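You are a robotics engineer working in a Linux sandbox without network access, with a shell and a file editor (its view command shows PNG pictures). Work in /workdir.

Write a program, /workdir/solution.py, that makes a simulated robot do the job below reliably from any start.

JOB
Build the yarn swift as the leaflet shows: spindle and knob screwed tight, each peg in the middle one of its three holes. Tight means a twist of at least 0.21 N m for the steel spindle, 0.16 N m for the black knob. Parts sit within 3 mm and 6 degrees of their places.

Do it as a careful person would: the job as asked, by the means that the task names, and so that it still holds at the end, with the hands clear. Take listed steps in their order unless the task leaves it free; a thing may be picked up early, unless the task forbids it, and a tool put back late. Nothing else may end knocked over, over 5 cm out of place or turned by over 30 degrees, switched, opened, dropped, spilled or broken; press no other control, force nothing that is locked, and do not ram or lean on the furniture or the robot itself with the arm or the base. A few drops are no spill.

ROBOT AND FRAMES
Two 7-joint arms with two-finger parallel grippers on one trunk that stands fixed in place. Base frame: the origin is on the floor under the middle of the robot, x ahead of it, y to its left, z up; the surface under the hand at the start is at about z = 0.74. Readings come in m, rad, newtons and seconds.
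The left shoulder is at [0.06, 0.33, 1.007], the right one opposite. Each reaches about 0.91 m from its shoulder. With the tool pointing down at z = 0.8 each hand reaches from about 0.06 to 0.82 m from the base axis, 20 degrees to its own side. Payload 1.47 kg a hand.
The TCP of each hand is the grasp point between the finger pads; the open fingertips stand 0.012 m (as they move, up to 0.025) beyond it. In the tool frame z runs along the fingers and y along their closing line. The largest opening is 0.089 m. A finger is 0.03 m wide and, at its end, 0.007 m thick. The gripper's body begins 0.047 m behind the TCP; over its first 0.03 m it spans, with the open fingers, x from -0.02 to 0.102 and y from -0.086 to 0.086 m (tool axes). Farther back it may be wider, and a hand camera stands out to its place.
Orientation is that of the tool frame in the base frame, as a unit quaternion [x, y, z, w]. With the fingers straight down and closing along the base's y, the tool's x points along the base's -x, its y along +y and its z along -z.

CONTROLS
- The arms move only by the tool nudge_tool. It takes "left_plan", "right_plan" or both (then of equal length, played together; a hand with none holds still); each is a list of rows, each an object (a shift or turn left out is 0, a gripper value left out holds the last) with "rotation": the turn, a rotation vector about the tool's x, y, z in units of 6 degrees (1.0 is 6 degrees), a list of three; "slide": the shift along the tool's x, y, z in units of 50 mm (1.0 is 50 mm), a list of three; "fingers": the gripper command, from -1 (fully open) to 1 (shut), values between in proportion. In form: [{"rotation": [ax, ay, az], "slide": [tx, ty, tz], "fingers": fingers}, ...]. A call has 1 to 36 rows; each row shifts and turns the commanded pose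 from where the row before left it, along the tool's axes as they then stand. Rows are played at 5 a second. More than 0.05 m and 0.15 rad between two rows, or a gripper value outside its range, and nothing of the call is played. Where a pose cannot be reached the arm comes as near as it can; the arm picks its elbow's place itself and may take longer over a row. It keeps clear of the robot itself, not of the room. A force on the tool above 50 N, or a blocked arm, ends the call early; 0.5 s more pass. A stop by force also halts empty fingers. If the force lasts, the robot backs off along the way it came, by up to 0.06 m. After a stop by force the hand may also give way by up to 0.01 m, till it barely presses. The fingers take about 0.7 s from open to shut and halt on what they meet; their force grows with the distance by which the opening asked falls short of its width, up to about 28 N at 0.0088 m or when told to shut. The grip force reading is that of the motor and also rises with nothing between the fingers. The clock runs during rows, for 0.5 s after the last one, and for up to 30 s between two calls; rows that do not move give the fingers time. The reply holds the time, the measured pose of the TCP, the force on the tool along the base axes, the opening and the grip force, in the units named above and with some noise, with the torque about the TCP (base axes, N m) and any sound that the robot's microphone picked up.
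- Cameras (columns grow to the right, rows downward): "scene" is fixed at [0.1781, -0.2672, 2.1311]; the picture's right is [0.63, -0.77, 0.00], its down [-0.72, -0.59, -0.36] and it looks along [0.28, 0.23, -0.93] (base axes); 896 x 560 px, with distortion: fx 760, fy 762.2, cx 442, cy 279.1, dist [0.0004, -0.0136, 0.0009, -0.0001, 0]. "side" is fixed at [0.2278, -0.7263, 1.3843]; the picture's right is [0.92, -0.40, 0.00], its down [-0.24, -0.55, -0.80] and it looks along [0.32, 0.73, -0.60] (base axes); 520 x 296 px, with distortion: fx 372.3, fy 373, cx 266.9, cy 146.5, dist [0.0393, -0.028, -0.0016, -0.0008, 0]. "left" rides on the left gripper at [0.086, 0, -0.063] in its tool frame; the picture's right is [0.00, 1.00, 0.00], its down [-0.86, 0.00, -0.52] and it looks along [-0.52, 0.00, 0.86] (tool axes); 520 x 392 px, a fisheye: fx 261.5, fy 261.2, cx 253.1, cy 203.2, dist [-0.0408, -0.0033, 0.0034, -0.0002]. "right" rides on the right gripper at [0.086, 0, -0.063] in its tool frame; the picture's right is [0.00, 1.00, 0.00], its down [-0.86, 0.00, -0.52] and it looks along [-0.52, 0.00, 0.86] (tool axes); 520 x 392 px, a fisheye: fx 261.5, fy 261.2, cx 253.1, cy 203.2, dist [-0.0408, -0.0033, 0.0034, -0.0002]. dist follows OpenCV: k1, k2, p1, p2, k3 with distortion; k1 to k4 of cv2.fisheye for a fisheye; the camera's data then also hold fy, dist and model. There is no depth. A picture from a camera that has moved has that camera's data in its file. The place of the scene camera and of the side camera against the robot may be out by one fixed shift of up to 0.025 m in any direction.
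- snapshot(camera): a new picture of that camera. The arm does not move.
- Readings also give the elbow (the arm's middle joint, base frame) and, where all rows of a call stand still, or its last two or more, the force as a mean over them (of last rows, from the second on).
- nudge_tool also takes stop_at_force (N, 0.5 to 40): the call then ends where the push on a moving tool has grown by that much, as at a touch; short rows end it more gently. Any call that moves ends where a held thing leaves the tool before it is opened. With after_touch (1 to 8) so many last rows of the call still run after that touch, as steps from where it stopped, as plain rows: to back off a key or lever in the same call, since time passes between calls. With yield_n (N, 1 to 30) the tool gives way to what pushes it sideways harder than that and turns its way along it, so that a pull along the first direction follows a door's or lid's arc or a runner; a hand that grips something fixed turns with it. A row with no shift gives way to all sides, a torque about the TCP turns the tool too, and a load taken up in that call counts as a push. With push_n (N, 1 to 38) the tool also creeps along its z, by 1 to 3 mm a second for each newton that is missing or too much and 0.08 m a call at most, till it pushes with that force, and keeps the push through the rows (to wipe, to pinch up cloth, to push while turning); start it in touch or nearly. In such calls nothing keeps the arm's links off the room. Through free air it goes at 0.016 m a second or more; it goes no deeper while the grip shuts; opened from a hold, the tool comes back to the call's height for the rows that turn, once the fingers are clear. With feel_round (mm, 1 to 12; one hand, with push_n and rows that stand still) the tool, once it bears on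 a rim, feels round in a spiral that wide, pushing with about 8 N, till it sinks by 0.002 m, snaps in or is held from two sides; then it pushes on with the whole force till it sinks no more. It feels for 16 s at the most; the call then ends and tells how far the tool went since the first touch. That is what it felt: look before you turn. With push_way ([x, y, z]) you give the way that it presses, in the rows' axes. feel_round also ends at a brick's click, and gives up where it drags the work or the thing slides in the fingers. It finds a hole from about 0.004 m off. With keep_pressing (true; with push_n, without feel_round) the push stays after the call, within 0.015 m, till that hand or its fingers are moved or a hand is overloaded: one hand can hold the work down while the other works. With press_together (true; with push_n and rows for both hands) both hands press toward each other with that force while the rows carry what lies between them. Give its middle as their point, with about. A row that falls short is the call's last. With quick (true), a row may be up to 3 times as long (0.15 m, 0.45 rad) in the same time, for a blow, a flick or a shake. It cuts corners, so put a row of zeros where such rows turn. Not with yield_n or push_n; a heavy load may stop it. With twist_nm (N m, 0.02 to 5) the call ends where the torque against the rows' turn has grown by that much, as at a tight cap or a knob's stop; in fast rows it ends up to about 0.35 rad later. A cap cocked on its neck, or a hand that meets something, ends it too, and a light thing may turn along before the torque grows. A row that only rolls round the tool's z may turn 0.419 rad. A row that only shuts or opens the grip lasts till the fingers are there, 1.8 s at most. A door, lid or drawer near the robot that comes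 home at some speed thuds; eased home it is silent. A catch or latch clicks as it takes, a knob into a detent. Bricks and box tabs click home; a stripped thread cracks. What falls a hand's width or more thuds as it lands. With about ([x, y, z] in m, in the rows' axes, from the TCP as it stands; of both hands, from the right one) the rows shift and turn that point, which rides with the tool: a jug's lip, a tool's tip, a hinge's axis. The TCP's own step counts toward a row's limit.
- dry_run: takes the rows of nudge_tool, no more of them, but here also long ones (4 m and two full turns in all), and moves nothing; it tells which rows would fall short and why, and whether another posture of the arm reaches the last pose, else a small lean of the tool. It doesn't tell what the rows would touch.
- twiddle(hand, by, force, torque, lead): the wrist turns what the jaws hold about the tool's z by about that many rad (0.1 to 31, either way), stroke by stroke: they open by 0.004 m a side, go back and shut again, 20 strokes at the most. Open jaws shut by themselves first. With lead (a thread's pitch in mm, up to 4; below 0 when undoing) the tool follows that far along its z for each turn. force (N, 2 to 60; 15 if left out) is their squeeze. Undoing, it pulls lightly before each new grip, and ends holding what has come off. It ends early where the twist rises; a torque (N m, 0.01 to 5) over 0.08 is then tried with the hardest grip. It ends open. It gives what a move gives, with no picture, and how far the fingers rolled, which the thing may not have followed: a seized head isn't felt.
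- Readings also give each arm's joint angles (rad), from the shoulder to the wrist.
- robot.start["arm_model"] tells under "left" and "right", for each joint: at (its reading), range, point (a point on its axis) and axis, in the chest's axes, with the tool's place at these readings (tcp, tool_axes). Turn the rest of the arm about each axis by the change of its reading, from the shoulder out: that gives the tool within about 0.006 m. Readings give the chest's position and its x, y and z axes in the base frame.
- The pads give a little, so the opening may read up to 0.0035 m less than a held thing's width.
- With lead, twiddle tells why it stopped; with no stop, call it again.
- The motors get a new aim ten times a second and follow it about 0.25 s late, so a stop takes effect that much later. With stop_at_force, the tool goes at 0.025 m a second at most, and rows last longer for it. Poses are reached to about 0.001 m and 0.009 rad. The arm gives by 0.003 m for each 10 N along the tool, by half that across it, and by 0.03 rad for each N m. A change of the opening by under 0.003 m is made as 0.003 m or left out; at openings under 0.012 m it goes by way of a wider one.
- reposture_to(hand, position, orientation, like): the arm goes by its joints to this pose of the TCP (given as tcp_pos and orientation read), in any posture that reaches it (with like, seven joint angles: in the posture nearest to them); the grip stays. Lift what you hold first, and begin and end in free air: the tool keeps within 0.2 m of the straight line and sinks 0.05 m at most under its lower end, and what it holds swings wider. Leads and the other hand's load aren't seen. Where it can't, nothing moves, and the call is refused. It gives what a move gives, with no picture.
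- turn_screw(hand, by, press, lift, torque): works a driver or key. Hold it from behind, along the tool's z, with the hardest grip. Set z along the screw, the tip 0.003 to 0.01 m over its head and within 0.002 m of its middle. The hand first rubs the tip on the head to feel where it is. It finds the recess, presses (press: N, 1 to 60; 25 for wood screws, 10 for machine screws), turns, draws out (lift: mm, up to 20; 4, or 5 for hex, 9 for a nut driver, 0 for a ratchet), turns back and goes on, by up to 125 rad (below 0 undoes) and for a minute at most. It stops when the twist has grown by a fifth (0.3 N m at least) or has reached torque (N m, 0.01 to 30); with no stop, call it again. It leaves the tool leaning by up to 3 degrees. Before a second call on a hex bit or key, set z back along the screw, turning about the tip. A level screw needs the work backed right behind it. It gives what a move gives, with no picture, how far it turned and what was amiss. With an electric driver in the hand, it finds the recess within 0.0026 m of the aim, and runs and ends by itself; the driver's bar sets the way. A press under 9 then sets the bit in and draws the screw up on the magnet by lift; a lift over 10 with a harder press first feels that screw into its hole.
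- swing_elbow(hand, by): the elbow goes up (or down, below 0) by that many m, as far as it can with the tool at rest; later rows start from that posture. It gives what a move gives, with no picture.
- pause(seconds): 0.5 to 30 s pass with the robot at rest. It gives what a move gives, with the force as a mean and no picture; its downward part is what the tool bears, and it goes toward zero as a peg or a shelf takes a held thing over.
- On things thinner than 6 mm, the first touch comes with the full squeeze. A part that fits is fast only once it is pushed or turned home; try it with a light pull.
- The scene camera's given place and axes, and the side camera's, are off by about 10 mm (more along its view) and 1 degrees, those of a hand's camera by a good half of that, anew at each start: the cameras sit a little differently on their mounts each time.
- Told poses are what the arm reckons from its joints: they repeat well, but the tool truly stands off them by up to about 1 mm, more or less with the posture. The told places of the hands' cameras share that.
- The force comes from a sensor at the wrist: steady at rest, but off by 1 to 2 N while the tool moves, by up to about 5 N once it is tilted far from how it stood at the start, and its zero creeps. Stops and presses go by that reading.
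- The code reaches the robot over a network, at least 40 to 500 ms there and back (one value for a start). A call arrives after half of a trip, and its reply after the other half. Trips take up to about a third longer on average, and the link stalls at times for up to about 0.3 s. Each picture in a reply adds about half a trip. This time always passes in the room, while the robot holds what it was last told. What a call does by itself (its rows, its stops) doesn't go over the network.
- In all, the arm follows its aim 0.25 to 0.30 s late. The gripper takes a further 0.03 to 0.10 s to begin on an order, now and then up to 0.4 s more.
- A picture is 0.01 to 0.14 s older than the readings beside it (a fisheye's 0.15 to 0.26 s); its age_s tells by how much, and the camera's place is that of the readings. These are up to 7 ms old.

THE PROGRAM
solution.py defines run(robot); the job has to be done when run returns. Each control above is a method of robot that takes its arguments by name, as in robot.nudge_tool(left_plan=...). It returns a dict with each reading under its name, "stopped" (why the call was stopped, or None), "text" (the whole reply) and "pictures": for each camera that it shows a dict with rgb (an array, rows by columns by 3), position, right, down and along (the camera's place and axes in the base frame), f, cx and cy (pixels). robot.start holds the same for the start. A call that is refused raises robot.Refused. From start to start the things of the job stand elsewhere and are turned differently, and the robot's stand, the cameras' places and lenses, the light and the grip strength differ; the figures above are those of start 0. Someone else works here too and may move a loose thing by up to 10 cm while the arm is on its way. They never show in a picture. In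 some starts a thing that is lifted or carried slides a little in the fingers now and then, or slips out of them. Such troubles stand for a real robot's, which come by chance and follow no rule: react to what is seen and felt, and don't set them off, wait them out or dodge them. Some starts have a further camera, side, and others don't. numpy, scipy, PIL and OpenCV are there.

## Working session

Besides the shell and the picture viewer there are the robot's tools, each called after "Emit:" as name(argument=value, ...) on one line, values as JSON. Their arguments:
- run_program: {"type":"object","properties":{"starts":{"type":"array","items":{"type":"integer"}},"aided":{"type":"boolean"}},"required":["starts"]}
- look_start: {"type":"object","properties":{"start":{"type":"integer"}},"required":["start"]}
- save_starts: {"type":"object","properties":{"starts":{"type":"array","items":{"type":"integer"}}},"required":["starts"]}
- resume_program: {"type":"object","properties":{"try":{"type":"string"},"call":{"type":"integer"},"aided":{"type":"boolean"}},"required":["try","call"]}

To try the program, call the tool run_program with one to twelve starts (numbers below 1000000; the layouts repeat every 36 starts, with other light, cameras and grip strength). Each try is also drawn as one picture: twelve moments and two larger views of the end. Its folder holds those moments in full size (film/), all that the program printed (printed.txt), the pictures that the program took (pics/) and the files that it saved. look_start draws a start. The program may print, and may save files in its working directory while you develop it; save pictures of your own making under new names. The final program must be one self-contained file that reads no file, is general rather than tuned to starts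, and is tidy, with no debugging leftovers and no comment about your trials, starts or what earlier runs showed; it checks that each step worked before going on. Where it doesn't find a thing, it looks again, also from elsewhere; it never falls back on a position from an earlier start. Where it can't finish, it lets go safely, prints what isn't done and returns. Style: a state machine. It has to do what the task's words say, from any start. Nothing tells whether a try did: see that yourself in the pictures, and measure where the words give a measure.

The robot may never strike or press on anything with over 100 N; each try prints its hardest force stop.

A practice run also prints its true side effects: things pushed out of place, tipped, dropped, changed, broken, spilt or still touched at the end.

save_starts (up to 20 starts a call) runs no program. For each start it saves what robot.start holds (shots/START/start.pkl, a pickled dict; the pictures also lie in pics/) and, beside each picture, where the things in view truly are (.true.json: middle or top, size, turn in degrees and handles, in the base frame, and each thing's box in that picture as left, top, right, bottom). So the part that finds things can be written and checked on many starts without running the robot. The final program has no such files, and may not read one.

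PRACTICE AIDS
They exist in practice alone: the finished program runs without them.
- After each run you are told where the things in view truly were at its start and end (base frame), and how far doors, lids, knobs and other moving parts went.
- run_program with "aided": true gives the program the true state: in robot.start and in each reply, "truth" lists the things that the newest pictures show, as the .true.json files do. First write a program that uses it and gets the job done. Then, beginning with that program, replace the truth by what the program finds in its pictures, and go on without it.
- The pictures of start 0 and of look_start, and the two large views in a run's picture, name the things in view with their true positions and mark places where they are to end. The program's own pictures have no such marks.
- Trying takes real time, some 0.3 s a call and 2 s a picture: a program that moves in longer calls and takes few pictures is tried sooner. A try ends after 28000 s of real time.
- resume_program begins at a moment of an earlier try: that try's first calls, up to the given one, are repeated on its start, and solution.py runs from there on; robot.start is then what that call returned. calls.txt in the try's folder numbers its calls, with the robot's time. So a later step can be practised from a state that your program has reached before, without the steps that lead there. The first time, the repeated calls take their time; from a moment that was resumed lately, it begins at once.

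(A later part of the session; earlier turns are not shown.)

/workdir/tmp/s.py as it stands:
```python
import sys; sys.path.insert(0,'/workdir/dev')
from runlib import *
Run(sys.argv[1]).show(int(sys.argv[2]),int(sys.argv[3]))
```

Emit:
run_program(starts=[89,90,91,92,93,94,95,96,97,98,99,100])

```text
start 89: the program ran to its end; ended at 1182 s after 487 calls; force stops 0; side effects: none; picture: runs/043_start89/film.png
truly, at the start (base frame, m): beech foot middle [0.672, 0.07, 0.753], turned -98.0 degrees; walnut foot middle [0.401, -0.059, 0.753], turned -105.0 degrees; beech arm middle [0.412, 0.23, 0.749], turned 95.0 degrees; walnut arm middle [0.566, 0.03, 0.749], turned -93.0 degrees; wooden spacer middle [0.48, -0.086, 0.753], turned -4.0 degrees; brass bearing ring middle [0.571, -0.215, 0.744], turned -66.0 degrees; brass bearing ring middle [0.754, -0.072, 0.744], turned -97.0 degrees; wooden peg middle [0.549, 0.314, 0.798], turned 79.0 degrees; wooden peg middle [0.539, 0.265, 0.798], turned 79.0 degrees; wooden peg middle [0.598, 0.304, 0.798], turned 79.0 degrees; wooden peg middle [0.588, 0.255, 0.798], turned 79.0 degrees; steel spindle middle [0.763, 0.369, 0.751], turned -51.0 degrees; black knob middle [0.698, -0.215, 0.75], turned -109.0 degrees; peg block middle [0.593, 0.28, 0.753], turned -101.0 degrees
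truly, at the end (base frame, m): beech foot middle [0.539, -0.04, 0.753], turned -137.0 degrees; walnut foot middle [0.539, -0.04, 0.753], turned 134.0 degrees; beech arm middle [0.539, -0.04, 0.825], turned 90.0 degrees; walnut arm middle [0.539, -0.04, 0.825], turned 178.0 degrees; wooden spacer middle [0.539, -0.04, 0.795], turned -39.0 degrees; brass bearing ring middle [0.539, -0.04, 0.812], turned -145.0 degrees; brass bearing ring middle [0.539, -0.04, 0.838], turned -125.0 degrees; wooden peg middle [0.539, 0.07, 0.866], turned 14.0 degrees; wooden peg middle [0.539, -0.15, 0.866], turned 150.0 degrees; wooden peg middle [0.649, -0.043, 0.866], turned -78.0 degrees; wooden peg middle [0.429, -0.037, 0.866], turned 73.0 degrees; steel spindle middle [0.539, -0.04, 0.799], turned -39.0 degrees; black knob middle [0.539, -0.04, 0.853], turned -146.0 degrees; peg block middle [0.593, 0.28, 0.753], turned -101.0 degrees; starched round mat middle [0.625, 0.62, 0.788], turned -79.0 degrees
beech foot: the hand touched something on its way down
spindle: turned home with 0.26 N m
knob: turned home with 0.27 N m
The swift is built.
calls 487 real 2021

start 90: the program ran to its end; ended at 1258 s after 470 calls; force stops 0; side effects: none; picture: runs/043_start90/film.png
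truly, at the start (base frame, m): beech foot middle [0.64, 0.14, 0.753], turned -167.0 degrees; walnut foot middle [0.443, -0.093, 0.753], turned -113.0 degrees; beech arm middle [0.429, 0.207, 0.749], turned 111.0 degrees; walnut arm middle [0.545, -0.12, 0.749], turned -90.0 degrees; wooden spacer middle [0.739, -0.04, 0.753], turned -155.0 degrees; brass bearing ring middle [0.812, -0.189, 0.744], turned -71.0 degrees; brass bearing ring middle [0.692, -0.299, 0.744], turned 65.0 degrees; wooden peg middle [0.613, 0.353, 0.798], turned 108.0 degrees; wooden peg middle [0.628, 0.305, 0.798], turned 108.0 degrees; wooden peg middle [0.66, 0.368, 0.798], turned 108.0 degrees; wooden peg middle [0.675, 0.32, 0.798], turned 108.0 degrees; steel spindle middle [0.807, 0.287, 0.751], turned 147.0 degrees; black knob middle [0.619, -0.29, 0.75], turned 115.0 degrees; peg block middle [0.668, 0.344, 0.753], turned -72.0 degrees
truly, at the end (base frame, m): beech foot middle [0.549, -0.09, 0.753], turned 8.0 degrees; walnut foot middle [0.549, -0.09, 0.753], turned 99.0 degrees; beech arm middle [0.549, -0.09, 0.825], turned 54.0 degrees; walnut arm middle [0.549, -0.09, 0.825], turned 142.0 degrees; wooden spacer middle [0.549, -0.089, 0.795], turned 146.0 degrees; brass bearing ring middle [0.55, -0.09, 0.838], turned -94.0 degrees; brass bearing ring middle [0.549, -0.089, 0.812], turned -52.0 degrees; wooden peg middle [0.636, -0.157, 0.866], turned -82.0 degrees; wooden peg middle [0.462, -0.023, 0.866], turned 112.0 degrees; wooden peg middle [0.614, -0.003, 0.866], turned 10.0 degrees; wooden peg middle [0.484, -0.179, 0.866], turned -141.0 degrees; steel spindle middle [0.549, -0.09, 0.799], turned -47.0 degrees; black knob middle [0.549, -0.09, 0.853], turned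 -5.0 degrees; peg block middle [0.668, 0.344, 0.753], turned -72.0 degrees; starched round mat middle [0.675, 0.67, 0.788], turned -79.0 degrees
spindle: turned home with 0.29 N m
knob: turned home with 0.29 N m
The swift is built.
calls 470 real 2461

start 91: the program ran to its end; ended at 1265 s after 486 calls; force stops 0; side effects: none; picture: runs/043_start91/film.png
truly, at the start (base frame, m): beech foot middle [0.618, 0.118, 0.753], turned -79.0 degrees; walnut foot middle [0.642, -0.093, 0.753], turned -176.0 degrees; beech arm middle [0.424, 0.295, 0.749], turned -63.0 degrees; walnut arm middle [0.485, -0.13, 0.749], turned -87.0 degrees; wooden spacer middle [0.542, 0.084, 0.753], turned 147.0 degrees; brass bearing ring middle [0.426, -0.108, 0.744], turned 10.0 degrees; brass bearing ring middle [0.796, -0.302, 0.744], turned -175.0 degrees; wooden peg middle [0.581, 0.336, 0.798], turned 101.0 degrees; wooden peg middle [0.59, 0.287, 0.798], turned 101.0 degrees; wooden peg middle [0.63, 0.345, 0.798], turned 101.0 degrees; wooden peg middle [0.64, 0.296, 0.798], turned 101.0 degrees; steel spindle middle [0.804, 0.33, 0.751], turned 43.0 degrees; black knob middle [0.594, -0.202, 0.75], turned -28.0 degrees; starched round mat middle [0.625, 0.67, 0.788], turned -79.0 degrees; drying stand middle [0.625, 0.67, 0.763], turned 90.0 degrees
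truly, at the end (base frame, m): beech foot middle [0.533, -0.008, 0.753], turned -142.0 degrees; walnut foot middle [0.533, -0.008, 0.753], turned 129.0 degrees; beech arm middle [0.532, -0.008, 0.825], turned -96.0 degrees; walnut arm middle [0.532, -0.008, 0.825], turned 173.0 degrees; wooden spacer middle [0.533, -0.008, 0.795], turned 149.0 degrees; brass bearing ring middle [0.533, -0.008, 0.812], turned -24.0 degrees; brass bearing ring middle [0.533, -0.008, 0.838], turned -151.0 degrees; wooden peg middle [0.642, -0.022, 0.866], turned -52.0 degrees; wooden peg middle [0.423, 0.006, 0.866], turned 157.0 degrees; wooden peg middle [0.543, 0.102, 0.866], turned 39.0 degrees; wooden peg middle [0.521, -0.118, 0.866], turned -97.0 degrees; steel spindle middle [0.533, -0.008, 0.799], turned 15.0 degrees; black knob middle [0.533, -0.008, 0.853], turned 63.0 degrees; peg block middle [0.635, 0.321, 0.753], turned -79.0 degrees; starched round mat middle [0.625, 0.67, 0.788], turned -79.0 degrees; drying stand middle [0.625, 0.67, 0.763], turned 90.0 degrees
spindle: turned home with 0.29 N m
knob: turned home with 0.29 N m
The swift is built.
calls 486 real 2169

start 92: the program ran to its end; ended at 1293 s after 539 calls; force stops 0; side effects: none; picture: runs/043_start92/film.png
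truly, at the start (base frame, m): beech foot middle [0.679, 0.06, 0.753], turned -177.0 degrees; walnut foot middle [0.605, -0.148, 0.753], turned -71.0 degrees; beech arm middle [0.495, 0.23, 0.749], turned -90.0 degrees; walnut arm middle [0.396, 0.036, 0.749], turned 88.0 degrees; wooden spacer middle [0.747, -0.285, 0.753], turned -126.0 degrees; brass bearing ring middle [0.571, 0.117, 0.744], turned -72.0 degrees; brass bearing ring middle [0.714, -0.025, 0.744], turned 143.0 degrees; wooden peg middle [0.573, 0.269, 0.798], turned 104.0 degrees; wooden peg middle [0.585, 0.221, 0.798], turned 104.0 degrees; wooden peg middle [0.622, 0.281, 0.798], turned 104.0 degrees; wooden peg middle [0.634, 0.233, 0.798], turned 104.0 degrees; steel spindle middle [0.709, 0.212, 0.751], turned -110.0 degrees; black knob middle [0.88, -0.256, 0.75], turned -50.0 degrees; starched round mat middle [0.625, 0.62, 0.788], turned -79.0 degrees; drying stand middle [0.625, 0.62, 0.763], turned 90.0 degrees
truly, at the end (base frame, m): beech foot middle [0.484, -0.088, 0.753], turned 34.0 degrees; walnut foot middle [0.484, -0.088, 0.753], turned -55.0 degrees; beech arm middle [0.484, -0.088, 0.825], turned -100.0 degrees; walnut arm middle [0.484, -0.088, 0.825], turned -11.0 degrees; wooden spacer middle [0.484, -0.087, 0.795], turned -134.0 degrees; brass bearing ring middle [0.485, -0.088, 0.812], turned -148.0 degrees; brass bearing ring middle [0.484, -0.087, 0.838], turned 132.0 degrees; wooden peg middle [0.592, -0.109, 0.866], turned -56.0 degrees; wooden peg middle [0.376, -0.067, 0.866], turned 153.0 degrees; wooden peg middle [0.502, 0.02, 0.866], turned 111.0 degrees; wooden peg middle [0.465, -0.196, 0.866], turned -100.0 degrees; steel spindle middle [0.484, -0.088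, 0.799], turned -36.0 degrees; black knob middle [0.484, -0.088, 0.853], turned 23.0 degrees; starched round mat middle [0.625, 0.62, 0.788], turned -79.0 degrees; drying stand middle [0.625, 0.62, 0.763], turned 90.0 degrees; peg block middle [0.628, 0.257, 0.753], turned -76.0 degrees
spindle: the spindle is not where it was
spindle: turned home with 0.24 N m
spacer: stopped in row 4 (right hand): the held thing left the tool; the commanded pose is now the measured one
lower ring: stopped in row 6 (left hand): the held thing left the tool; the commanded pose is now the measured one
knob: turned home with 0.29 N m
peg 2: it does not find its hole
The swift is built.
calls 539 real 2220

start 93: the program ran to its end; ended at 1041 s after 451 calls; force stops 0; side effects: none; picture: runs/043_start93/film.png
truly, at the start (base frame, m): beech foot middle [0.612, -0.075, 0.753], turned -51.0 degrees; walnut foot middle [0.66, -0.236, 0.753], turned 165.0 degrees; beech arm middle [0.415, 0.182, 0.749], turned 61.0 degrees; walnut arm middle [0.413, -0.172, 0.749], turned -109.0 degrees; wooden spacer middle [0.639, -0.317, 0.753], turned -176.0 degrees; brass bearing ring middle [0.533, -0.376, 0.744], turned 112.0 degrees; brass bearing ring middle [0.841, -0.354, 0.744], turned -41.0 degrees; wooden peg middle [0.597, 0.191, 0.798], turned 59.0 degrees; wooden peg middle [0.571, 0.148, 0.798], turned 59.0 degrees; wooden peg middle [0.64, 0.165, 0.798], turned 59.0 degrees; wooden peg middle [0.614, 0.123, 0.798], turned 59.0 degrees; steel spindle middle [0.761, 0.253, 0.751], turned 151.0 degrees; black knob middle [0.575, -0.316, 0.75], turned 15.0 degrees; starched round mat middle [0.625, 0.52, 0.788], turned -79.0 degrees; drying stand middle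 [0.625, 0.52, 0.763], turned 90.0 degrees
truly, at the end (base frame, m): beech foot middle [0.491, -0.083, 0.753], turned 8.0 degrees; walnut foot middle [0.491, -0.083, 0.753], turned 99.0 degrees; beech arm middle [0.491, -0.083, 0.825], turned 55.0 degrees; walnut arm middle [0.491, -0.083, 0.825], turned -37.0 degrees; wooden spacer middle [0.492, -0.083, 0.795], turned 103.0 degrees; brass bearing ring middle [0.492, -0.083, 0.838], turned -70.0 degrees; wooden peg middle [0.555, 0.007, 0.866], turned -21.0 degrees; wooden peg middle [0.428, -0.173, 0.866], turned 113.0 degrees; wooden peg middle [0.58, -0.149, 0.866], turned -112.0 degrees; wooden peg middle [0.403, -0.017, 0.866], turned 23.0 degrees; steel spindle middle [0.491, -0.083, 0.799], turned -49.0 degrees; black knob middle [0.491, -0.083, 0.853], turned 55.0 degrees; starched round mat middle [0.625, 0.52, 0.788], turned -79.0 degrees; drying stand middle [0.625, 0.52, 0.763], turned 90.0 degrees
spindle: turned home with 0.29 N m
knob: turned home with 0.29 N m
The swift is built.
calls 451 real 1964

start 94: the program ran to its end; ended at 1161 s after 478 calls; force stops 0; side effects: none; picture: runs/043_start94/film.png
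truly, at the start (base frame, m): beech foot middle [0.642, 0.11, 0.753], turned -60.0 degrees; walnut foot middle [0.643, -0.083, 0.753], turned -9.0 degrees; beech arm middle [0.451, 0.375, 0.749], turned -81.0 degrees; walnut arm middle [0.487, -0.073, 0.749], turned -87.0 degrees; wooden spacer middle [0.552, -0.162, 0.753], turned -92.0 degrees; brass bearing ring middle [0.375, 0.11, 0.744], turned 8.0 degrees; brass bearing ring middle [0.835, -0.186, 0.744], turned 116.0 degrees; wooden peg middle [0.602, 0.328, 0.798], turned 104.0 degrees; wooden peg middle [0.614, 0.28, 0.798], turned 104.0 degrees; wooden peg middle [0.65, 0.341, 0.798], turned 104.0 degrees; wooden peg middle [0.662, 0.292, 0.798], turned 104.0 degrees; steel spindle middle [0.731, 0.281, 0.799], turned 109.0 degrees; black knob middle [0.624, -0.227, 0.75], turned 155.0 degrees; peg block middle [0.656, 0.316, 0.753], turned -76.0 degrees
truly, at the end (base frame, m): beech foot middle [0.505, 0.014, 0.753], turned -179.0 degrees; walnut foot middle [0.505, 0.014, 0.753], turned -87.0 degrees; beech arm middle [0.505, 0.014, 0.825], turned 49.0 degrees; walnut arm middle [0.505, 0.014, 0.825], turned -43.0 degrees; wooden spacer middle [0.506, 0.014, 0.795], turned -108.0 degrees; brass bearing ring middle [0.506, 0.015, 0.812], turned -10.0 degrees; brass bearing ring middle [0.506, 0.014, 0.838], turned 111.0 degrees; wooden peg middle [0.586, -0.06, 0.866], turned -89.0 degrees; wooden peg middle [0.424, 0.089, 0.866], turned 137.0 degrees; wooden peg middle [0.578, 0.097, 0.866], turned 3.0 degrees; wooden peg middle [0.432, -0.069, 0.866], turned -132.0 degrees; steel spindle middle [0.505, 0.014, 0.799], turned -17.0 degrees; black knob middle [0.505, 0.014, 0.853], turned 155.0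 degrees; peg block middle [0.656, 0.317, 0.753], turned -76.0 degrees; starched round mat middle [0.625, 0.72, 0.788], turned -79.0 degrees
beech foot: stopped in row 1 (left hand): the held thing left the tool; the commanded pose is now the measured one
spindle: turned home with 0.29 N m
walnut arm: stopped in row 4 (left hand): the held thing left the tool; the commanded pose is now the measured one
knob: turned home with 0.29 N m
The swift is built.
calls 478 real 2064

start 95: the program ran to its end; ended at 1096 s after 476 calls; force stops 0; side effects: none; picture: runs/043_start95/film.png
truly, at the start (base frame, m): beech foot middle [0.465, -0.096, 0.753], turned 87.0 degrees; walnut foot middle [0.68, -0.158, 0.753], turned 4.0 degrees; beech arm middle [0.382, 0.161, 0.749], turned -51.0 degrees; walnut arm middle [0.54, -0.231, 0.749], turned -92.0 degrees; wooden spacer middle [0.409, -0.269, 0.753], turned -5.0 degrees; brass bearing ring middle [0.723, -0.007, 0.744], turned -34.0 degrees; brass bearing ring middle [0.633, -0.407, 0.744], turned -91.0 degrees; wooden peg middle [0.661, 0.263, 0.798], turned 88.0 degrees; wooden peg middle [0.659, 0.213, 0.798], turned 88.0 degrees; wooden peg middle [0.711, 0.262, 0.798], turned 88.0 degrees; wooden peg middle [0.709, 0.212, 0.798], turned 88.0 degrees; steel spindle middle [0.803, 0.149, 0.751], turned -94.0 degrees; black knob middle [0.711, -0.221, 0.75], turned -108.0 degrees; starched round mat middle [0.675, 0.57, 0.788], turned -79.0 degrees; drying stand middle [0.675, 0.57, 0.763], turned 90.0 degrees
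truly, at the end (base frame, m): beech foot middle [0.525, -0.108, 0.753], turned 5.0 degrees; walnut foot middle [0.525, -0.108, 0.753], turned -84.0 degrees; beech arm middle [0.524, -0.108, 0.825], turned -129.0 degrees; walnut arm middle [0.524, -0.108, 0.825], turned 139.0 degrees; wooden spacer middle [0.525, -0.108, 0.795], turned -108.0 degrees; brass bearing ring middle [0.525, -0.108, 0.812], turned -126.0 degrees; brass bearing ring middle [0.525, -0.108, 0.838], turned -78.0 degrees; wooden peg middle [0.608, -0.18, 0.866], turned -26.0 degrees; wooden peg middle [0.442, -0.036, 0.866], turned 124.0 degrees; wooden peg middle [0.594, -0.023, 0.866], turned -9.0 degrees; wooden peg middle [0.455, -0.193, 0.866], turned -129.0 degrees; steel spindle middle [0.525, -0.108, 0.799], turned -141.0 degrees; black knob middle [0.525, -0.108, 0.853], turned -62.0 degrees; starched round mat middle [0.675, 0.57, 0.788], turned -79.0 degrees; drying stand middle [0.675, 0.57, 0.763], turned 90.0 degrees
spindle: turned home with 0.29 N m
knob: turned home with 0.29 N m
peg 4: the fingers did not close on the part
peg 4: the swift is not where it was
The swift is built.
calls 476 real 1984

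start 96: the program ran to its end; ended at 1121 s after 467 calls; force stops 0; side effects: none; picture: runs/043_start96/film.png
truly, at the start (base frame, m): beech foot middle [0.577, 0.109, 0.753], turned -107.0 degrees; walnut foot middle [0.575, -0.141, 0.753], turned 154.0 degrees; beech arm middle [0.45, 0.253, 0.749], turned -91.0 degrees; walnut arm middle [0.344, -0.032, 0.749], turned -85.0 degrees; wooden spacer middle [0.722, -0.112, 0.753], turned 76.0 degrees; brass bearing ring middle [0.696, 0.041, 0.744], turned 147.0 degrees; brass bearing ring middle [0.7, -0.339, 0.744], turned -61.0 degrees; wooden peg middle [0.589, 0.31, 0.798], turned 86.0 degrees; wooden peg middle [0.586, 0.261, 0.798], turned 86.0 degrees; wooden peg middle [0.639, 0.307, 0.798], turned 86.0 degrees; wooden peg middle [0.636, 0.257, 0.798], turned 86.0 degrees; steel spindle middle [0.79, 0.324, 0.751], turned 48.0 degrees; black knob middle [0.62, -0.3, 0.75], turned 178.0 degrees; starched round mat middle [0.625, 0.62, 0.788], turned -79.0 degrees; leaflet middle [0.875, -0.008, 0.873], turned -89.0 degrees
truly, at the end (base frame, m): beech foot middle [0.549, -0.036, 0.753], turned 93.0 degrees; walnut foot middle [0.548, -0.036, 0.753], turned -176.0 degrees; beech arm middle [0.548, -0.036, 0.825], turned -43.0 degrees; walnut arm middle [0.548, -0.036, 0.825], turned -132.0 degrees; wooden spacer middle [0.548, -0.037, 0.795], turned 38.0 degrees; brass bearing ring middle [0.549, -0.036, 0.812], turned 128.0 degrees; brass bearing ring middle [0.549, -0.036, 0.838], turned -83.0 degrees; wooden peg middle [0.63, -0.11, 0.866], turned -103.0 degrees; wooden peg middle [0.468, 0.038, 0.866], turned 123.0 degrees; wooden peg middle [0.622, 0.046,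 0.866], turned -12.0 degrees; wooden peg middle [0.475, -0.117, 0.866], turned -133.0 degrees; steel spindle middle [0.549, -0.036, 0.799], turned 1.0 degrees; black knob middle [0.549, -0.036, 0.853], turned -159.0 degrees; starched round mat middle [0.625, 0.62, 0.788], turned -79.0 degrees; peg block middle [0.638, 0.282, 0.753], turned -94.0 degrees
spindle: turned home with 0.29 N m
knob: turned home with 0.29 N m
The swift is built.
calls 467 real 1954

start 97: the program ran to its end; ended at 1085 s after 467 calls; force stops 0; side effects: none; picture: runs/043_start97/film.png
truly, at the start (base frame, m): beech foot middle [0.613, -0.049, 0.753], turned 136.0 degrees; walnut foot middle [0.643, -0.191, 0.753], turned 5.0 degrees; beech arm middle [0.467, 0.192, 0.749], turned -82.0 degrees; walnut arm middle [0.426, -0.201, 0.749], turned 100.0 degrees; wooden spacer middle [0.716, -0.358, 0.753], turned 2.0 degrees; brass bearing ring middle [0.642, 0.079, 0.744], turned 149.0 degrees; brass bearing ring middle [0.662, -0.294, 0.744], turned -46.0 degrees; wooden peg middle [0.586, 0.207, 0.798], turned 120.0 degrees; wooden peg middle [0.611, 0.163, 0.798], turned 119.0 degrees; wooden peg middle [0.63, 0.231, 0.798], turned 119.0 degrees; wooden peg middle [0.654, 0.188, 0.798], turned 119.0 degrees; steel spindle middle [0.679, 0.306, 0.751], turned 101.0 degrees; black knob middle [0.741, -0.277, 0.75], turned 121.0 degrees; peg block middle [0.642, 0.21, 0.753], turned -61.0 degrees
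truly, at the end (base frame, m): beech foot middle [0.517, -0.112, 0.753], turned -164.0 degrees; walnut foot middle [0.517, -0.112, 0.753], turned -73.0 degrees; beech arm middle [0.517, -0.111, 0.825], turned -117.0 degrees; walnut arm middle [0.517, -0.111, 0.825], turned -28.0 degrees; wooden spacer middle [0.517, -0.112, 0.795], turned 8.0 degrees; brass bearing ring middle [0.517, -0.111, 0.812], turned 87.0 degrees; brass bearing ring middle [0.517, -0.111, 0.838], turned -13.0 degrees; wooden peg middle [0.467, -0.21, 0.866], turned -147.0 degrees; wooden peg middle [0.42, -0.06, 0.866], turned 122.0 degrees; wooden peg middle [0.566, -0.013, 0.866], turned 49.0 degrees; wooden peg middle [0.613, -0.163, 0.866], turned -27.0 degrees; steel spindle middle [0.517, -0.112, 0.799], turned -78.0 degrees; black knob middle [0.517, -0.112, 0.853], turned 177.0 degrees; starched round mat middle [0.625, 0.57, 0.788], turned -79.0 degrees; drying stand middle [0.625, 0.57, 0.763], turned 90.0 degrees; peg block middle [0.642, 0.21, 0.753], turned -61.0 degrees
spindle: turned home with 0.27 N m
knob: turned home with 0.29 N m
The swift is built.
calls 467 real 1984

start 98: the program ran to its end; ended at 1135 s after 481 calls; force stops 0; side effects: none; picture: runs/043_start98/film.png
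truly, at the start (base frame, m): beech foot middle [0.657, 0.05, 0.753], turned -95.0 degrees; walnut foot middle [0.548, 0.097, 0.753], turned -95.0 degrees; beech arm middle [0.454, 0.184, 0.749], turned 100.0 degrees; walnut arm middle [0.412, -0.071, 0.749], turned 177.0 degrees; wooden spacer middle [0.623, -0.098, 0.753], turned 159.0 degrees; brass bearing ring middle [0.719, -0.092, 0.744], turned 142.0 degrees; brass bearing ring middle [0.643, -0.271, 0.744], turned 85.0 degrees; wooden peg middle [0.572, 0.314, 0.798], turned 97.0 degrees; wooden peg middle [0.578, 0.265, 0.798], turned 97.0 degrees; wooden peg middle [0.622, 0.32, 0.798], turned 97.0 degrees; wooden peg middle [0.627, 0.27, 0.798], turned 97.0 degrees; steel spindle middle [0.759, 0.295, 0.751], turned -29.0 degrees; black knob middle [0.592, -0.179, 0.75], turned 4.0 degrees; peg block middle [0.625, 0.295, 0.753], turned -83.0 degrees
truly, at the end (base frame, m): beech foot middle [0.489, -0.11, 0.753], turned -85.0 degrees; walnut foot middle [0.489, -0.111, 0.753], turned -174.0 degrees; beech arm middle [0.489, -0.11, 0.825], turned 140.0 degrees; walnut arm middle [0.489, -0.11, 0.825], turned -130.0 degrees; wooden spacer middle [0.489, -0.111, 0.795], turned 99.0 degrees; brass bearing ring middle [0.489, -0.11, 0.838], turned 62.0 degrees; brass bearing ring middle [0.489, -0.11, 0.812], turned -3.0 degrees; wooden peg middle [0.574, -0.181, 0.866], turned -84.0 degrees; wooden peg middle [0.404, -0.04, 0.866], turned 110.0 degrees; wooden peg middle [0.559, -0.025, 0.866], turned 6.0 degrees; wooden peg middle [0.419, -0.194, 0.866], turned -129.0 degrees; steel spindle middle [0.489, -0.11, 0.799], turned -127.0 degrees; black knob middle [0.489, -0.111, 0.853], turned 43.0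 degrees; starched round mat middle [0.625, 0.62, 0.788], turned -79.0 degrees; peg block middle [0.625, 0.296, 0.753], turned -83.0 degrees; drying stand middle [0.625, 0.62, 0.763], turned 90.0 degrees
beech foot: the fingers did not close on the part
spindle: turned home with 0.29 N m
knob: turned home with 0.29 N m
The swift is built.
calls 481 real 2006

start 99: the program ran to its end; ended at 1192 s after 460 calls; force stops 0; side effects: none; picture: runs/043_start99/film.png
truly, at the start (base frame, m): beech foot middle [0.66, -0.084, 0.753], turned -1.0 degrees; walnut foot middle [0.652, -0.299, 0.753], turned 167.0 degrees; beech arm middle [0.559, 0.067, 0.749], turned -5.0 degrees; walnut arm middle [0.508, -0.166, 0.749], turned -92.0 degrees; wooden spacer middle [0.327, -0.022, 0.753], turned 136.0 degrees; brass bearing ring middle [0.381, -0.231, 0.744], turned -132.0 degrees; brass bearing ring middle [0.664, -0.192, 0.744], turned 137.0 degrees; wooden peg middle [0.508, 0.234, 0.798], turned 114.0 degrees; wooden peg middle [0.528, 0.188, 0.798], turned 114.0 degrees; wooden peg middle [0.554, 0.254, 0.798], turned 114.0 degrees; wooden peg middle [0.574, 0.208, 0.798], turned 114.0 degrees; steel spindle middle [0.709, 0.219, 0.751], turned -38.0 degrees; black knob middle [0.56, -0.424, 0.75], turned -78.0 degrees; peg block middle [0.564, 0.231, 0.753], turned -66.0 degrees
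truly, at the end (base frame, m): beech foot middle [0.537, -0.088, 0.753], turned 21.0 degrees; walnut foot middle [0.537, -0.088, 0.753], turned 112.0 degrees; beech arm middle [0.537, -0.088, 0.825], turned 67.0 degrees; walnut arm middle [0.537, -0.088, 0.825], turned 155.0 degrees; wooden spacer middle [0.537, -0.088, 0.795], turned 32.0 degrees; brass bearing ring middle [0.537, -0.088, 0.838], turned -64.0 degrees; brass bearing ring middle [0.537, -0.088, 0.812], turned 98.0 degrees; wooden peg middle [0.637, -0.134, 0.866], turned -55.0 degrees; wooden peg middle [0.437, -0.042, 0.866], turned 140.0 degrees; wooden peg middle [0.58, 0.014, 0.866], turned 36.0 degrees; wooden peg middle [0.493, -0.189, 0.866], turned -128.0 degrees; steel spindle middle [0.537, -0.088, 0.799], turned -53.0 degrees; black knob middle [0.537, -0.088, 0.853], turned -27.0 degrees; starched round mat middle [0.625, 0.57, 0.788], turned -79.0 degrees; drying stand middle [0.625, 0.57, 0.763], turned 90.0 degrees; peg block middle [0.564, 0.232, 0.753], turned -66.0 degrees
spindle: turned home with 0.29 N m
knob: turned home with 0.29 N m
The swift is built.
calls 460 real 2112

start 100: the program ran to its end; ended at 1128 s after 494 calls; force stops 0; side effects: none; picture: runs/043_start100/film.png
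truly, at the start (base frame, m): beech foot middle [0.685, 0.12, 0.753], turned -86.0 degrees; walnut foot middle [0.8, -0.228, 0.753], turned -167.0 degrees; beech arm middle [0.391, 0.242, 0.749], turned -89.0 degrees; walnut arm middle [0.609, -0.036, 0.749], turned 7.0 degrees; wooden spacer middle [0.611, -0.179, 0.753], turned -146.0 degrees; brass bearing ring middle [0.423, -0.173, 0.744], turned -76.0 degrees; brass bearing ring middle [0.734, -0.109, 0.744], turned 108.0 degrees; wooden peg middle [0.607, 0.326, 0.798], turned 106.0 degrees; wooden peg middle [0.621, 0.278, 0.798], turned 106.0 degrees; wooden peg middle [0.655, 0.34, 0.798], turned 106.0 degrees; wooden peg middle [0.669, 0.291, 0.798], turned 106.0 degrees; steel spindle middle [0.788, 0.316, 0.751], turned 44.0 degrees; black knob middle [0.719, -0.312, 0.75], turned 4.0 degrees; starched round mat middle [0.675, 0.67, 0.788], turned -79.0 degrees; drying stand middle [0.675, 0.67, 0.763], turned 90.0 degrees
truly, at the end (base frame, m): beech foot middle [0.528, -0.031, 0.753], turned -131.0 degrees; walnut foot middle [0.528, -0.031, 0.753], turned 140.0 degrees; beech arm middle [0.528, -0.031, 0.825], turned -85.0 degrees; walnut arm middle [0.528, -0.031, 0.825], turned 5.0 degrees; wooden spacer middle [0.528, -0.031, 0.795], turned -161.0 degrees; brass bearing ring middle [0.528, -0.031, 0.838], turned 125.0 degrees; wooden peg middle [0.536, -0.14, 0.866], turned -129.0 degrees; wooden peg middle [0.519, 0.079, 0.866], turned 79.0 degrees; wooden peg middle [0.639, -0.022, 0.866], turned -41.0 degrees; wooden peg middle [0.418, -0.04, 0.866], turned 169.0 degrees; steel spindle middle [0.528, -0.031, 0.799], turned 5.0 degrees; black knob middle [0.528, -0.031, 0.853], turned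 92.0 degrees; peg block middle [0.662, 0.315, 0.753], turned -74.0 degrees; starched round mat middle [0.675, 0.67, 0.788], turned -79.0 degrees
beech foot: the hand touched something on its way down
spindle: turned home with 0.29 N m
knob: turned home with 0.25 N m
The swift is built.
calls 494 real 1994
```

```bash
cd /workdir; for s in 89 100 98 95 92 94; do echo "== $s"; grep -B9 -A3 MISHAP runs/043_start$s/notes.txt | grep -v "cross\|swift \[" | cut -c1-170; done
```

```text
== 89
30 t=54 CLEAR_WAY beech foot
   30 aside spacer right 1.92 [0.47 -0.20]
   32 sight spacer [0.41 -0.00 -0.00] 1.00 60
   34 grip 26.00 28.10 [0.0 0.30 0.0]
   37 load 1 [-0.27 -0.01 0.05] [0.00 -0.08 -0.00] 1.00 38
   39 put -0.05
40 t=92 CLEAR_WAY beech foot
   40 aside walnut arm left 2.45 [0.31 0.04]
   43 sight walnut arm [-0.02 -0.24 -0.00] 1.00 179
   44 MISHAP the hand touched something on its way down
44 t=106 RECOVER beech foot
46 t=113 SEARCH beech foot
   53 gone walnut arm 0.00 937
== 100
34 t=75 CLEAR_WAY beech foot
   34 aside walnut arm right 2.30 [0.47 -0.27]
   37 sight walnut arm [0.18 0.30 -0.00] 1.00 193
   39 grip 28.00 24.30 [-0.30 0.30 0.10]
   42 load 1 [-0.43 0.07 0.08] [-0.01 -0.11 -0.05] 1.00 148
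   44 put -0.19
45 t=105 FETCH beech foot
   45 plan left left 1.93 0.00 1.48 68.00
   48 sight beech foot [0.05 -0.06 -0.00] 1.00 112
   49 MISHAP the hand touched something on its way down
49 t=117 RECOVER beech foot
51 t=123 SEARCH beech foot
   57 gone beech foot 0.00 433
== 98
   30 aside knob right 2.48 [0.70 -0.21]
   32 sight knob [0.81 0.08 0.00] 0.98 40
   34 grip 29.70 27.80 [-0.10 0.10 0.10]
   37 load 1 [0.24 -0.20 0.01] [-0.00 0.13 -0.00] 0.98 23
   39 put 0.19
40 t=93 CLEAR_WAY beech foot
   40 aside walnut arm right 2.23 [0.31 0.15]
   42 sight walnut arm [-0.43 -0.37 -0.00] 1.00 193
   44 grip 0.00 20.50 [0.10 -0.10 0.0]
   44 MISHAP the fingers did not close on the part
44 t=103 RECOVER beech foot
46 t=110 SEARCH beech foot
   54 find walnut arm [392.7 -148.4 749.0] 0.00 0.93
== 95
349 t=827 FETCH peg 4
   349 plan left left 1.59 0.00 1.07 44.00
   351 sight block [0.29 0.40 -0.00] 0.99 100
   354 grip 14.00 27.30 [0.20 -0.30 -1.1]
355 t=840 MOUNT peg 4
   359 grip 0.00 22.60 [0.40 -0.20 0.70]
   359 MISHAP the fingers did not close on the part
359 t=858 RECOVER peg 4
362 t=866 SEARCH peg 4
   366 missing []
366 t=874 MOUNT peg 4
   368 MISHAP the swift is not where it was
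368 t=878 RECOVER peg 4
371 t=885 SEARCH peg 4
== 92
   60 aim beech foot [0.01 0.02 -0.00] 1.00 84
   64 gap -0.61 [-0.20 0.20 -0.20]
65 t=151 CHECK walnut foot
   66 check walnut foot [0.09 0.05 -1.7] 1.00 105 106
66 t=151 FETCH spindle
   66 plan left right 3.49 2.42 2.80 38.00
   68 sight spindle [-1.4 0.27 -0.00] 0.23 67
   68 MISHAP the spindle is not where it was
68 t=157 RECOVER spindle
70 t=163 SEARCH spindle
   76 rivals [(array([710., 214., 752.]), 99, np.float64(0.7), 234), None, None, None]
--
   130 torque 0.24 -0.03 45.94 
   132 grip 29.20 20.70 [0.50 1.3 0.10]
   133 torque 0.26 -0.03 45.64 
138 t=380 FETCH spacer
   138 plan right right 1.42 0.71 1.95 57.00
   140 sight spacer [-0.27 0.19 -0.00] 0.98 61
   142 grip 27.50 20.30 [0.40 -0.20 0.40]
   143 !! stopped in row 4 (right hand): the held thing left the tool; the commanded pose is now the measured one
   143 MISHAP stopped in row 4 (right hand): the held thing left the tool; the commanded pose is now the measured one
143 t=393 RECOVER spacer
145 t=400 SEARCH spacer
   151 find spacer [749.6 -289.3 753.0] 0.00 0.96
--
   165 check spacer [0.0 0.0 0.0] 0.00 0 0
165 t=452 FETCH lower ring
   165 plan left left 1.49 0.00 2.16 56.50
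   168 sight ring [1.1 0.28 -0.00] 0.97 51
   170 grip 26.90 20.50 [-0.20 -0.30 -0.10]
171 t=468 MOUNT lower ring
   172 !! stopped in row 6 (left hand): the held thing left the tool; the commanded pose is now the measured one
   172 MISHAP stopped in row 6 (left hand): the held thing left the tool; the commanded pose is now the measured one
172 t=470 RECOVER lower ring
174 t=476 SEARCH lower ring
   181 find ring [538.6 36.0 744.0] 0.00 0.90
--
   337 gap 14.60 [-0.40 0.0 0.60]
   339 gap 14.60 [-0.20 0.50 0.20]
   341 gap 17.10 [-0.30 0.0 0.60]
   344 gap 16.90 [0.10 0.0 0.90]
   347 gap 15.70 [-0.90 0.40 0.70]
   350 gap 13.80 [0.50 -0.20 -0.20]
   352 gap 16.40 [-0.50 -0.10 0.30]
   355 gap 14.40 [0.50 -0.70 -0.60]
   358 gap 17.30 [0.10 -0.10 0.20]
   358 MISHAP it does not find its hole
358 t=920 RECOVER peg 2
361 t=926 SEARCH peg 2
   365 missing []
== 94
   30 find knob [623.9 -227.3 750.0] 0.00 0.99
   30 find spindle [732.7 280.3 798.5] 1.87 0.89
   30 missing []
   30 site [0.50 0.01 0.74] 70.00
30 t=52 CLEAR_WAY beech foot
   30 aside walnut arm left 2.51 [0.31 0.16]
   32 sight walnut arm [-0.28 0.34 -0.00] 1.00 175
   34 grip 28.00 28.10 [-0.20 0.0 0.20]
   36 !! stopped in row 1 (left hand): the held thing left the tool; the commanded pose is now the measured one
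   36 MISHAP stopped in row 1 (left hand): the held thing left the tool; the commanded pose is now the measured one
36 t=83 RECOVER beech foot
38 t=91 SEARCH beech foot
   45 find walnut arm [485.7 -73.9 749.0] 0.00 0.87
--
   168 check beech arm [-0.39 -0.51 -0.71] 1.00 133 133
168 t=430 FETCH walnut arm
   168 plan left left 1.35 0.00 1.30 58.00
   170 sight walnut arm [0.62 -0.22 -0.00] 1.00 177
   172 grip 28.00 27.80 [-0.20 -0.20 0.0]
   173 !! stopped in row 4 (left hand): the held thing left the tool; the commanded pose is now the measured one
   173 MISHAP stopped in row 4 (left hand): the held thing left the tool; the commanded pose is now the measured one
173 t=444 RECOVER walnut arm
175 t=452 SEARCH walnut arm
   183 find walnut arm [308.6 163.9 749.0] 0.00 0.98
```

```bash
cd /workdir; awk '$1>=340 && $1<=385' runs/043_start95/notes.txt | cut -c1-150; python3 tmp/s.py 043_start95 355 368 | cut -c1-200
```

```text
340 t=807 CHECK peg 3
   341 cross beech arm 0.89 229 247
   341 cross beech foot 0.96 100 102
   341 swift [0.00 0.13 0.0] [6.1 96.2 -65.1 25.7]
   341 check peg 3 [0.51 0.02 -2.1] 1.00 27 27
341 t=807 TURN_ARMS peg 4
   341 turn walnut arm left 2.04 -90.75
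   344 cross beech arm 1.00 96 96
   344 cross beech foot 0.96 71 74
   344 swift [0.72 0.09 0.0] [5.4 96.2 -65.2 25.6]
   346 grip 28.10 27.40 [0.0 -0.70 -1.0]
   347 turned [-1.2 -0.70 -0.40]
   349 cross beech arm 0.99 95 96
   349 cross beech foot 0.97 58 59
   349 swift [-0.30 -0.33 0.0] [5.5 96.3 -155.8 -65.0]
349 t=827 FETCH peg 4
   349 plan left left 1.59 0.00 1.07 44.00
   351 sight block [0.29 0.40 -0.00] 0.99 100
   354 grip 14.00 27.30 [0.20 -0.30 -1.1]
355 t=840 MOUNT peg 4
   357 cross beech arm 0.76 162 197
   357 cross beech foot 0.76 122 140
   357 swift [-0.24 0.08 0.0] [5.1 96.5 114.8 -153.5]
   359 grip 0.00 22.60 [0.40 -0.20 0.70]
   359 MISHAP the fingers did not close on the part
359 t=858 RECOVER peg 4
362 t=866 SEARCH peg 4
   366 missing []
366 t=874 MOUNT peg 4
   368 cross beech arm 0.30 106 247
   368 cross beech foot 0.46 68 116
   368 swift [0.0 0.0 0.0] [5.1 96.5 114.8 -153.5]
   368 MISHAP the swift is not where it was
368 t=878 RECOVER peg 4
371 t=885 SEARCH peg 4
   375 cross beech arm 0.74 101 135
   375 cross beech foot 0.94 151 160
   375 missing []
375 t=892 MOUNT peg 4
   377 cross beech arm 0.85 181 201
   377 cross beech foot 0.84 92 107
   377 swift [-2.5 1.2 0.0] [4.8 96.4 139.7 -132.1]
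   379 grip 28.10 27.90 [0.10 -0.60 0.60]
   381 slid? 0.63 21 26 0.73 23 26
   381 load 1 [-0.33 -0.00 -0.00] [-0.07 -0.08 -0.00] 0.63 21
   381 cross beech arm 0.84 295 323
   381 cross beech foot 0.96 82 85
   381 swift [0.63 0.13 0.0] [4.8 96.0 139.1 -132.1]
   381 aim walnut arm [0.11 -0.36 -0.00] 0.87 194
   385 gap 14.30 [0.10 -0.70 -0.60]
355 nudge l 4 {} t840.3 [661.2 263.8 841.3] F [0.2, -0.5, -1.2] M [0.09, 0.04, 0.0] w14.0 
356 nudge r 14 {} t844.0 [ 589.  -245.7  901.9] F [0.0, -0.4, 0.0] M [0.07, 0.01, 0.02] w57.5 
357 snap right
358 nudge r 26 {'stop_at_force': 4} t856.8 [ 386.4 -174.5  845.9] F [0.4, -0.4, 0.7] M [0.03, 0.09, 0.04] w57.5 
359 nudge r 1 {} t858.0 [ 386.5 -174.4  846. ] F [0.4, -0.2, 0.7] M [0.01, 0.09, 0.03] w0.0 
360 nudge l 1 {'stop_at_force': 6} t858.9 [661.2 264.  841.1] F [0.3, -0.8, -1.1] M [0.13, 0.04, 0.0] w14.0 
361 nudge r 8 {} t861.6 [ 387.1 -174.2  906.6] F [0.4, -0.6, 0.5] M [0.06, 0.08, 0.03] w57.5 
362 nudge r 20 {} t866.2 [ 380.3 -439.9 1029.9] F [0.0, -0.1, 0.1] M [0.03, 0.01, 0.01] w57.5 
363 nudge l 13 {} t869.5 [676.6 238.5 920.2] F [0.4, -1.0, -1.3] M [0.16, 0.06, 0.01] w14.0 
364 snap left
365 nudge l 20 {} t874.5 [676.2 289.4 920.4] F [0.2, -1.1, -1.4] M [0.18, 0.03, 0.0] w14.0 
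366 snap left
367 nudge r 14 {} t878.4 [ 387.  -175.   900.4] F [0.2, -0.2, 0.6] M [0.0, 0.05, 0.02] w57.5 
368 snap right
```

```bash
cd /workdir; awk '$1>=312 && $1<=392' runs/043_start92/notes.txt | cut -c1-150; python3 tmp/s.py 043_start92 322 358 | cut -c1-170
```

```text
   313 sight block [-0.13 -0.06 -0.00] 0.97 122
   315 grip 13.60 20.80 [-0.20 0.20 0.20]
316 t=858 MOUNT peg 2
   318 cross beech arm 0.86 212 234
   318 cross beech foot 0.71 78 93
   318 swift [-0.24 -0.07 0.0] [35.0 125.0 23.7 114.4]
   320 grip 28.10 19.90 [-0.40 0.30 0.40]
   322 slid? 0.68 5 7 0.84 11 12
   322 load 1 [-0.44 -0.07 -0.00] [-0.02 -0.06 -0.00] 0.68 5
   322 cross beech arm 0.82 206 229
   322 cross beech foot 0.66 46 57
   322 swift [0.78 -0.39 0.0] [34.8 125.0 23.9 114.0]
   322 aim walnut arm [-0.06 0.27 -0.00] 0.77 87
   327 gap 14.80 [-0.10 -0.10 1.1]
   332 gap 14.40 [0.10 -0.30 -0.10]
   334 gap 13.70 [0.20 -0.30 -0.20]
   337 gap 14.60 [-0.40 0.0 0.60]
   339 gap 14.60 [-0.20 0.50 0.20]
   341 gap 17.10 [-0.30 0.0 0.60]
   344 gap 16.90 [0.10 0.0 0.90]
   347 gap 15.70 [-0.90 0.40 0.70]
   350 gap 13.80 [0.50 -0.20 -0.20]
   352 gap 16.40 [-0.50 -0.10 0.30]
   355 gap 14.40 [0.50 -0.70 -0.60]
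   358 gap 17.30 [0.10 -0.10 0.20]
   358 MISHAP it does not find its hole
358 t=920 RECOVER peg 2
361 t=926 SEARCH peg 2
   365 missing []
365 t=934 MOUNT peg 2
   367 cross beech arm 0.86 203 226
   367 cross beech foot 0.81 80 90
   367 swift [-0.77 0.75 0.0] [35.0 125.1 24.3 114.3]
   369 grip 28.10 21.10 [-0.70 0.20 -0.20]
   371 slid? 0.68 5 8 1.00 13 13
   371 load 1 [-0.09 0.28 -0.00] [0.23 -0.01 0.00] 0.68 5
   371 cross beech arm 0.83 207 230
   371 cross beech foot 0.66 46 56
   371 swift [0.18 -0.79 0.0] [34.7 124.9 24.4 114.2]
   371 aim walnut arm [0.13 0.31 -0.00] 0.76 86
   376 gap 19.00 [0.10 0.10 0.80]
   376 gauge 4.50
   376 load 1 [0.30 0.06 0.03] [-0.09 -0.18 -0.00] 0.99 12
   380 gap 11.67 [0.30 -0.20 -0.30]
   381 push 5.57 [0.50 -0.80 -0.20]
381 t=964 PRESS peg 2
   384 touch 8.00
   386 press 12 [1.1 -0.44 2.5] 2.00 [-3.7 4.0 11.8] [-2.1 -0.80 6.5]
   389 touch 3.80
   391 press 22 [0.81 -0.54 0.50] 0.00 [-2.8 2.3 11.7] [-2.6 0.60 7.8]
322 snap left
323 nudge l 1 {} t873.0 [433.8  29.  911.7] F [0.1, -0.2, -0.1] M [0.03, 0.01, -0.02] w13.6 
324 nudge l 3 {} t874.2 [433.2  28.  900.5] F [-0.4, 0.1, 0.0] M [-0.01, -0.05, -0.01] w13.6 
325 nudge l 3 {} t875.5 [433.1  29.1 900.4] F [-0.2, 0.3, 0.1] M [-0.05, -0.02, -0.01] w13.6 
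326 nudge l 3 {} t876.8 [433.1  29.1 900.4] F [-0.2, 0.0, 0.1] M [0.0, -0.03, -0.01] w13.6 
327 nudge l 20 {'stop_at_force': 3.0} t879.1 [434.   27.9 893.4] F [-0.1, -0.1, 1.1] M [0.01, -0.04, -0.01] w13.6 stopped in row 8 (left hand): the force on the tool chan
328 nudge l 1 {} t880.0 [438.1  18.8 911.7] F [0.1, -0.3, 0.4] M [0.03, 0.01, -0.01] w13.6 
329 nudge l 3 {} t881.2 [436.9  19.  900.7] F [-0.1, 0.2, 0.2] M [-0.03, 0.0, -0.01] w13.6 
330 nudge l 3 {} t882.5 [438.   18.9 899.5] F [0.0, -0.1, 0.0] M [0.01, 0.01, -0.01] w13.6 
331 nudge l 3 {} t883.8 [438.3  18.7 900.6] F [-0.1, -0.3, -0.2] M [0.04, -0.01, -0.01] w13.6 
332 nudge l 20 {'stop_at_force': 3.0} t886.2 [437.8  18.2 893. ] F [0.1, -0.3, -0.1] M [-0.05, -0.03, -0.01] w13.6 stopped in row 9 (left hand): the force on the tool cha
333 nudge l 1 {} t887.1 [437.4  18.5 896.7] F [-0.3, -0.1, -2.2] M [-0.03, -0.02, -0.01] w13.6 
334 nudge l 18 {'stop_at_force': 3.0} t889.2 [437.6  18.7 892.3] F [0.2, -0.3, -0.2] M [-0.03, -0.04, -0.01] w13.6 stopped in row 7 (left hand): the force on the tool cha
335 nudge l 1 {} t890.1 [437.1  19.7 896.2] F [0.2, -1.5, -3.4] M [-0.1, -0.05, -0.01] w13.6 
336 nudge r 2 {} t891.2 [ 542.9 -216.5  843.5] F [-0.2, 1.0, 0.1] M [-0.12, -0.1, -0.05] w28.1 
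337 nudge l 18 {'stop_at_force': 3.0} t893.1 [438.2  17.6 893.2] F [-0.4, 0.0, 0.6] M [0.01, -0.04, -0.01] w13.6 stopped in row 6 (left hand): the force on the tool chang
338 nudge l 1 {} t894.0 [438.   17.8 896.5] F [-0.4, 0.1, -2.3] M [0.0, -0.01, -0.02] w13.6 
339 nudge l 17 {'stop_at_force': 3.0} t895.8 [438.1  17.2 893.2] F [-0.2, 0.5, 0.2] M [-0.02, -0.04, -0.01] w13.6 stopped in row 6 (left hand): the force on the tool chan
340 nudge l 1 {} t896.7 [437.5  17.4 896.2] F [-0.2, 0.4, -2.5] M [-0.02, -0.04, -0.01] w13.6 
341 nudge l 17 {'stop_at_force': 3.0} t898.3 [438.9  19.9 895.7] F [-0.3, 0.0, 0.6] M [-0.01, -0.04, -0.01] w13.6 stopped in row 4 (left hand): the force on the tool chan
342 nudge l 1 {} t899.1 [439.   19.9 897. ] F [-0.3, -0.1, 0.0] M [0.02, -0.03, 0.0] w13.6 
343 nudge r 2 {} t900.2 [ 542.8 -216.4  843.4] F [-0.2, 0.4, -0.2] M [-0.12, -0.08, 0.0] w28.1 
344 nudge l 18 {'stop_at_force': 3.0} t901.8 [435.7  19.6 895.5] F [0.1, 0.0, 0.9] M [0.01, 0.01, -0.01] w13.6 stopped in row 5 (left hand): the force on the tool changed
345 nudge l 1 {} t902.7 [435.8  19.6 897.3] F [-0.4, -0.2, -0.3] M [0.02, -0.06, 0.0] w13.6 
346 nudge r 2 {} t903.8 [ 542.8 -216.4  843.5] F [-0.1, 0.3, -0.1] M [-0.06, -0.03, 0.0] w28.1 
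347 nudge l 18 {'stop_at_force': 3.0} t905.4 [439.2  17.3 894.3] F [-0.9, 0.4, 0.7] M [-0.04, -0.04, 0.0] w13.6 stopped in row 5 (left hand): the force on the tool change
348 nudge l 1 {} t906.3 [439.4  17.5 897.5] F [-0.2, 0.2, 0.0] M [-0.02, -0.02, -0.01] w13.6 
349 nudge r 2 {} t907.4 [ 542.8 -216.4  843.5] F [0.0, 0.4, 0.0] M [-0.07, -0.03, -0.01] w28.1 
350 nudge l 18 {'stop_at_force': 3.0} t909.6 [437.3  17.8 892.4] F [0.5, -0.2, -0.2] M [0.01, -0.1, 0.0] w13.6 stopped in row 8 (left hand): the force on the tool changed
351 nudge l 1 {} t910.5 [436.4  18.4 896.3] F [0.5, -0.8, -2.8] M [-0.08, -0.07, 0.0] w13.6 
352 nudge l 17 {'stop_at_force': 3.0} t912.2 [438.2  20.9 895. ] F [-0.5, -0.1, 0.3] M [0.02, -0.07, 0.0] w13.6 stopped in row 6 (left hand): the force on the tool change
353 nudge l 1 {} t913.1 [437.9  20.7 897. ] F [-0.7, 0.1, 0.0] M [-0.01, -0.1, -0.02] w13.6 
354 nudge r 2 {} t914.2 [ 543.2 -216.4  842.9] F [0.1, -0.1, 1.0] M [0.02, 0.05, 0.03] w28.1 
355 nudge l 18 {'stop_at_force': 3.0} t916.1 [438.1  16.7 893. ] F [0.5, -0.7, -0.6] M [0.03, 0.0, -0.01] w13.6 stopped in row 6 (left hand): the force on the tool change
356 nudge l 1 {} t917.0 [438.2  16.9 897.8] F [-0.1, -0.3, -0.3] M [0.04, -0.01, -0.01] w13.6 
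357 nudge r 2 {} t918.1 [ 542.5 -216.5  843. ] F [0.6, -1.0, 0.1] M [-0.16, -0.11, -0.04] w28.1 
358 nudge l 19 {'stop_at_force': 3.0} t919.7 [439.7  18.4 895.9] F [0.1, -0.1, 0.2] M [0.0, 0.0, -0.01] w13.6 stopped in row 5 (left hand): the force on the tool changed 
```

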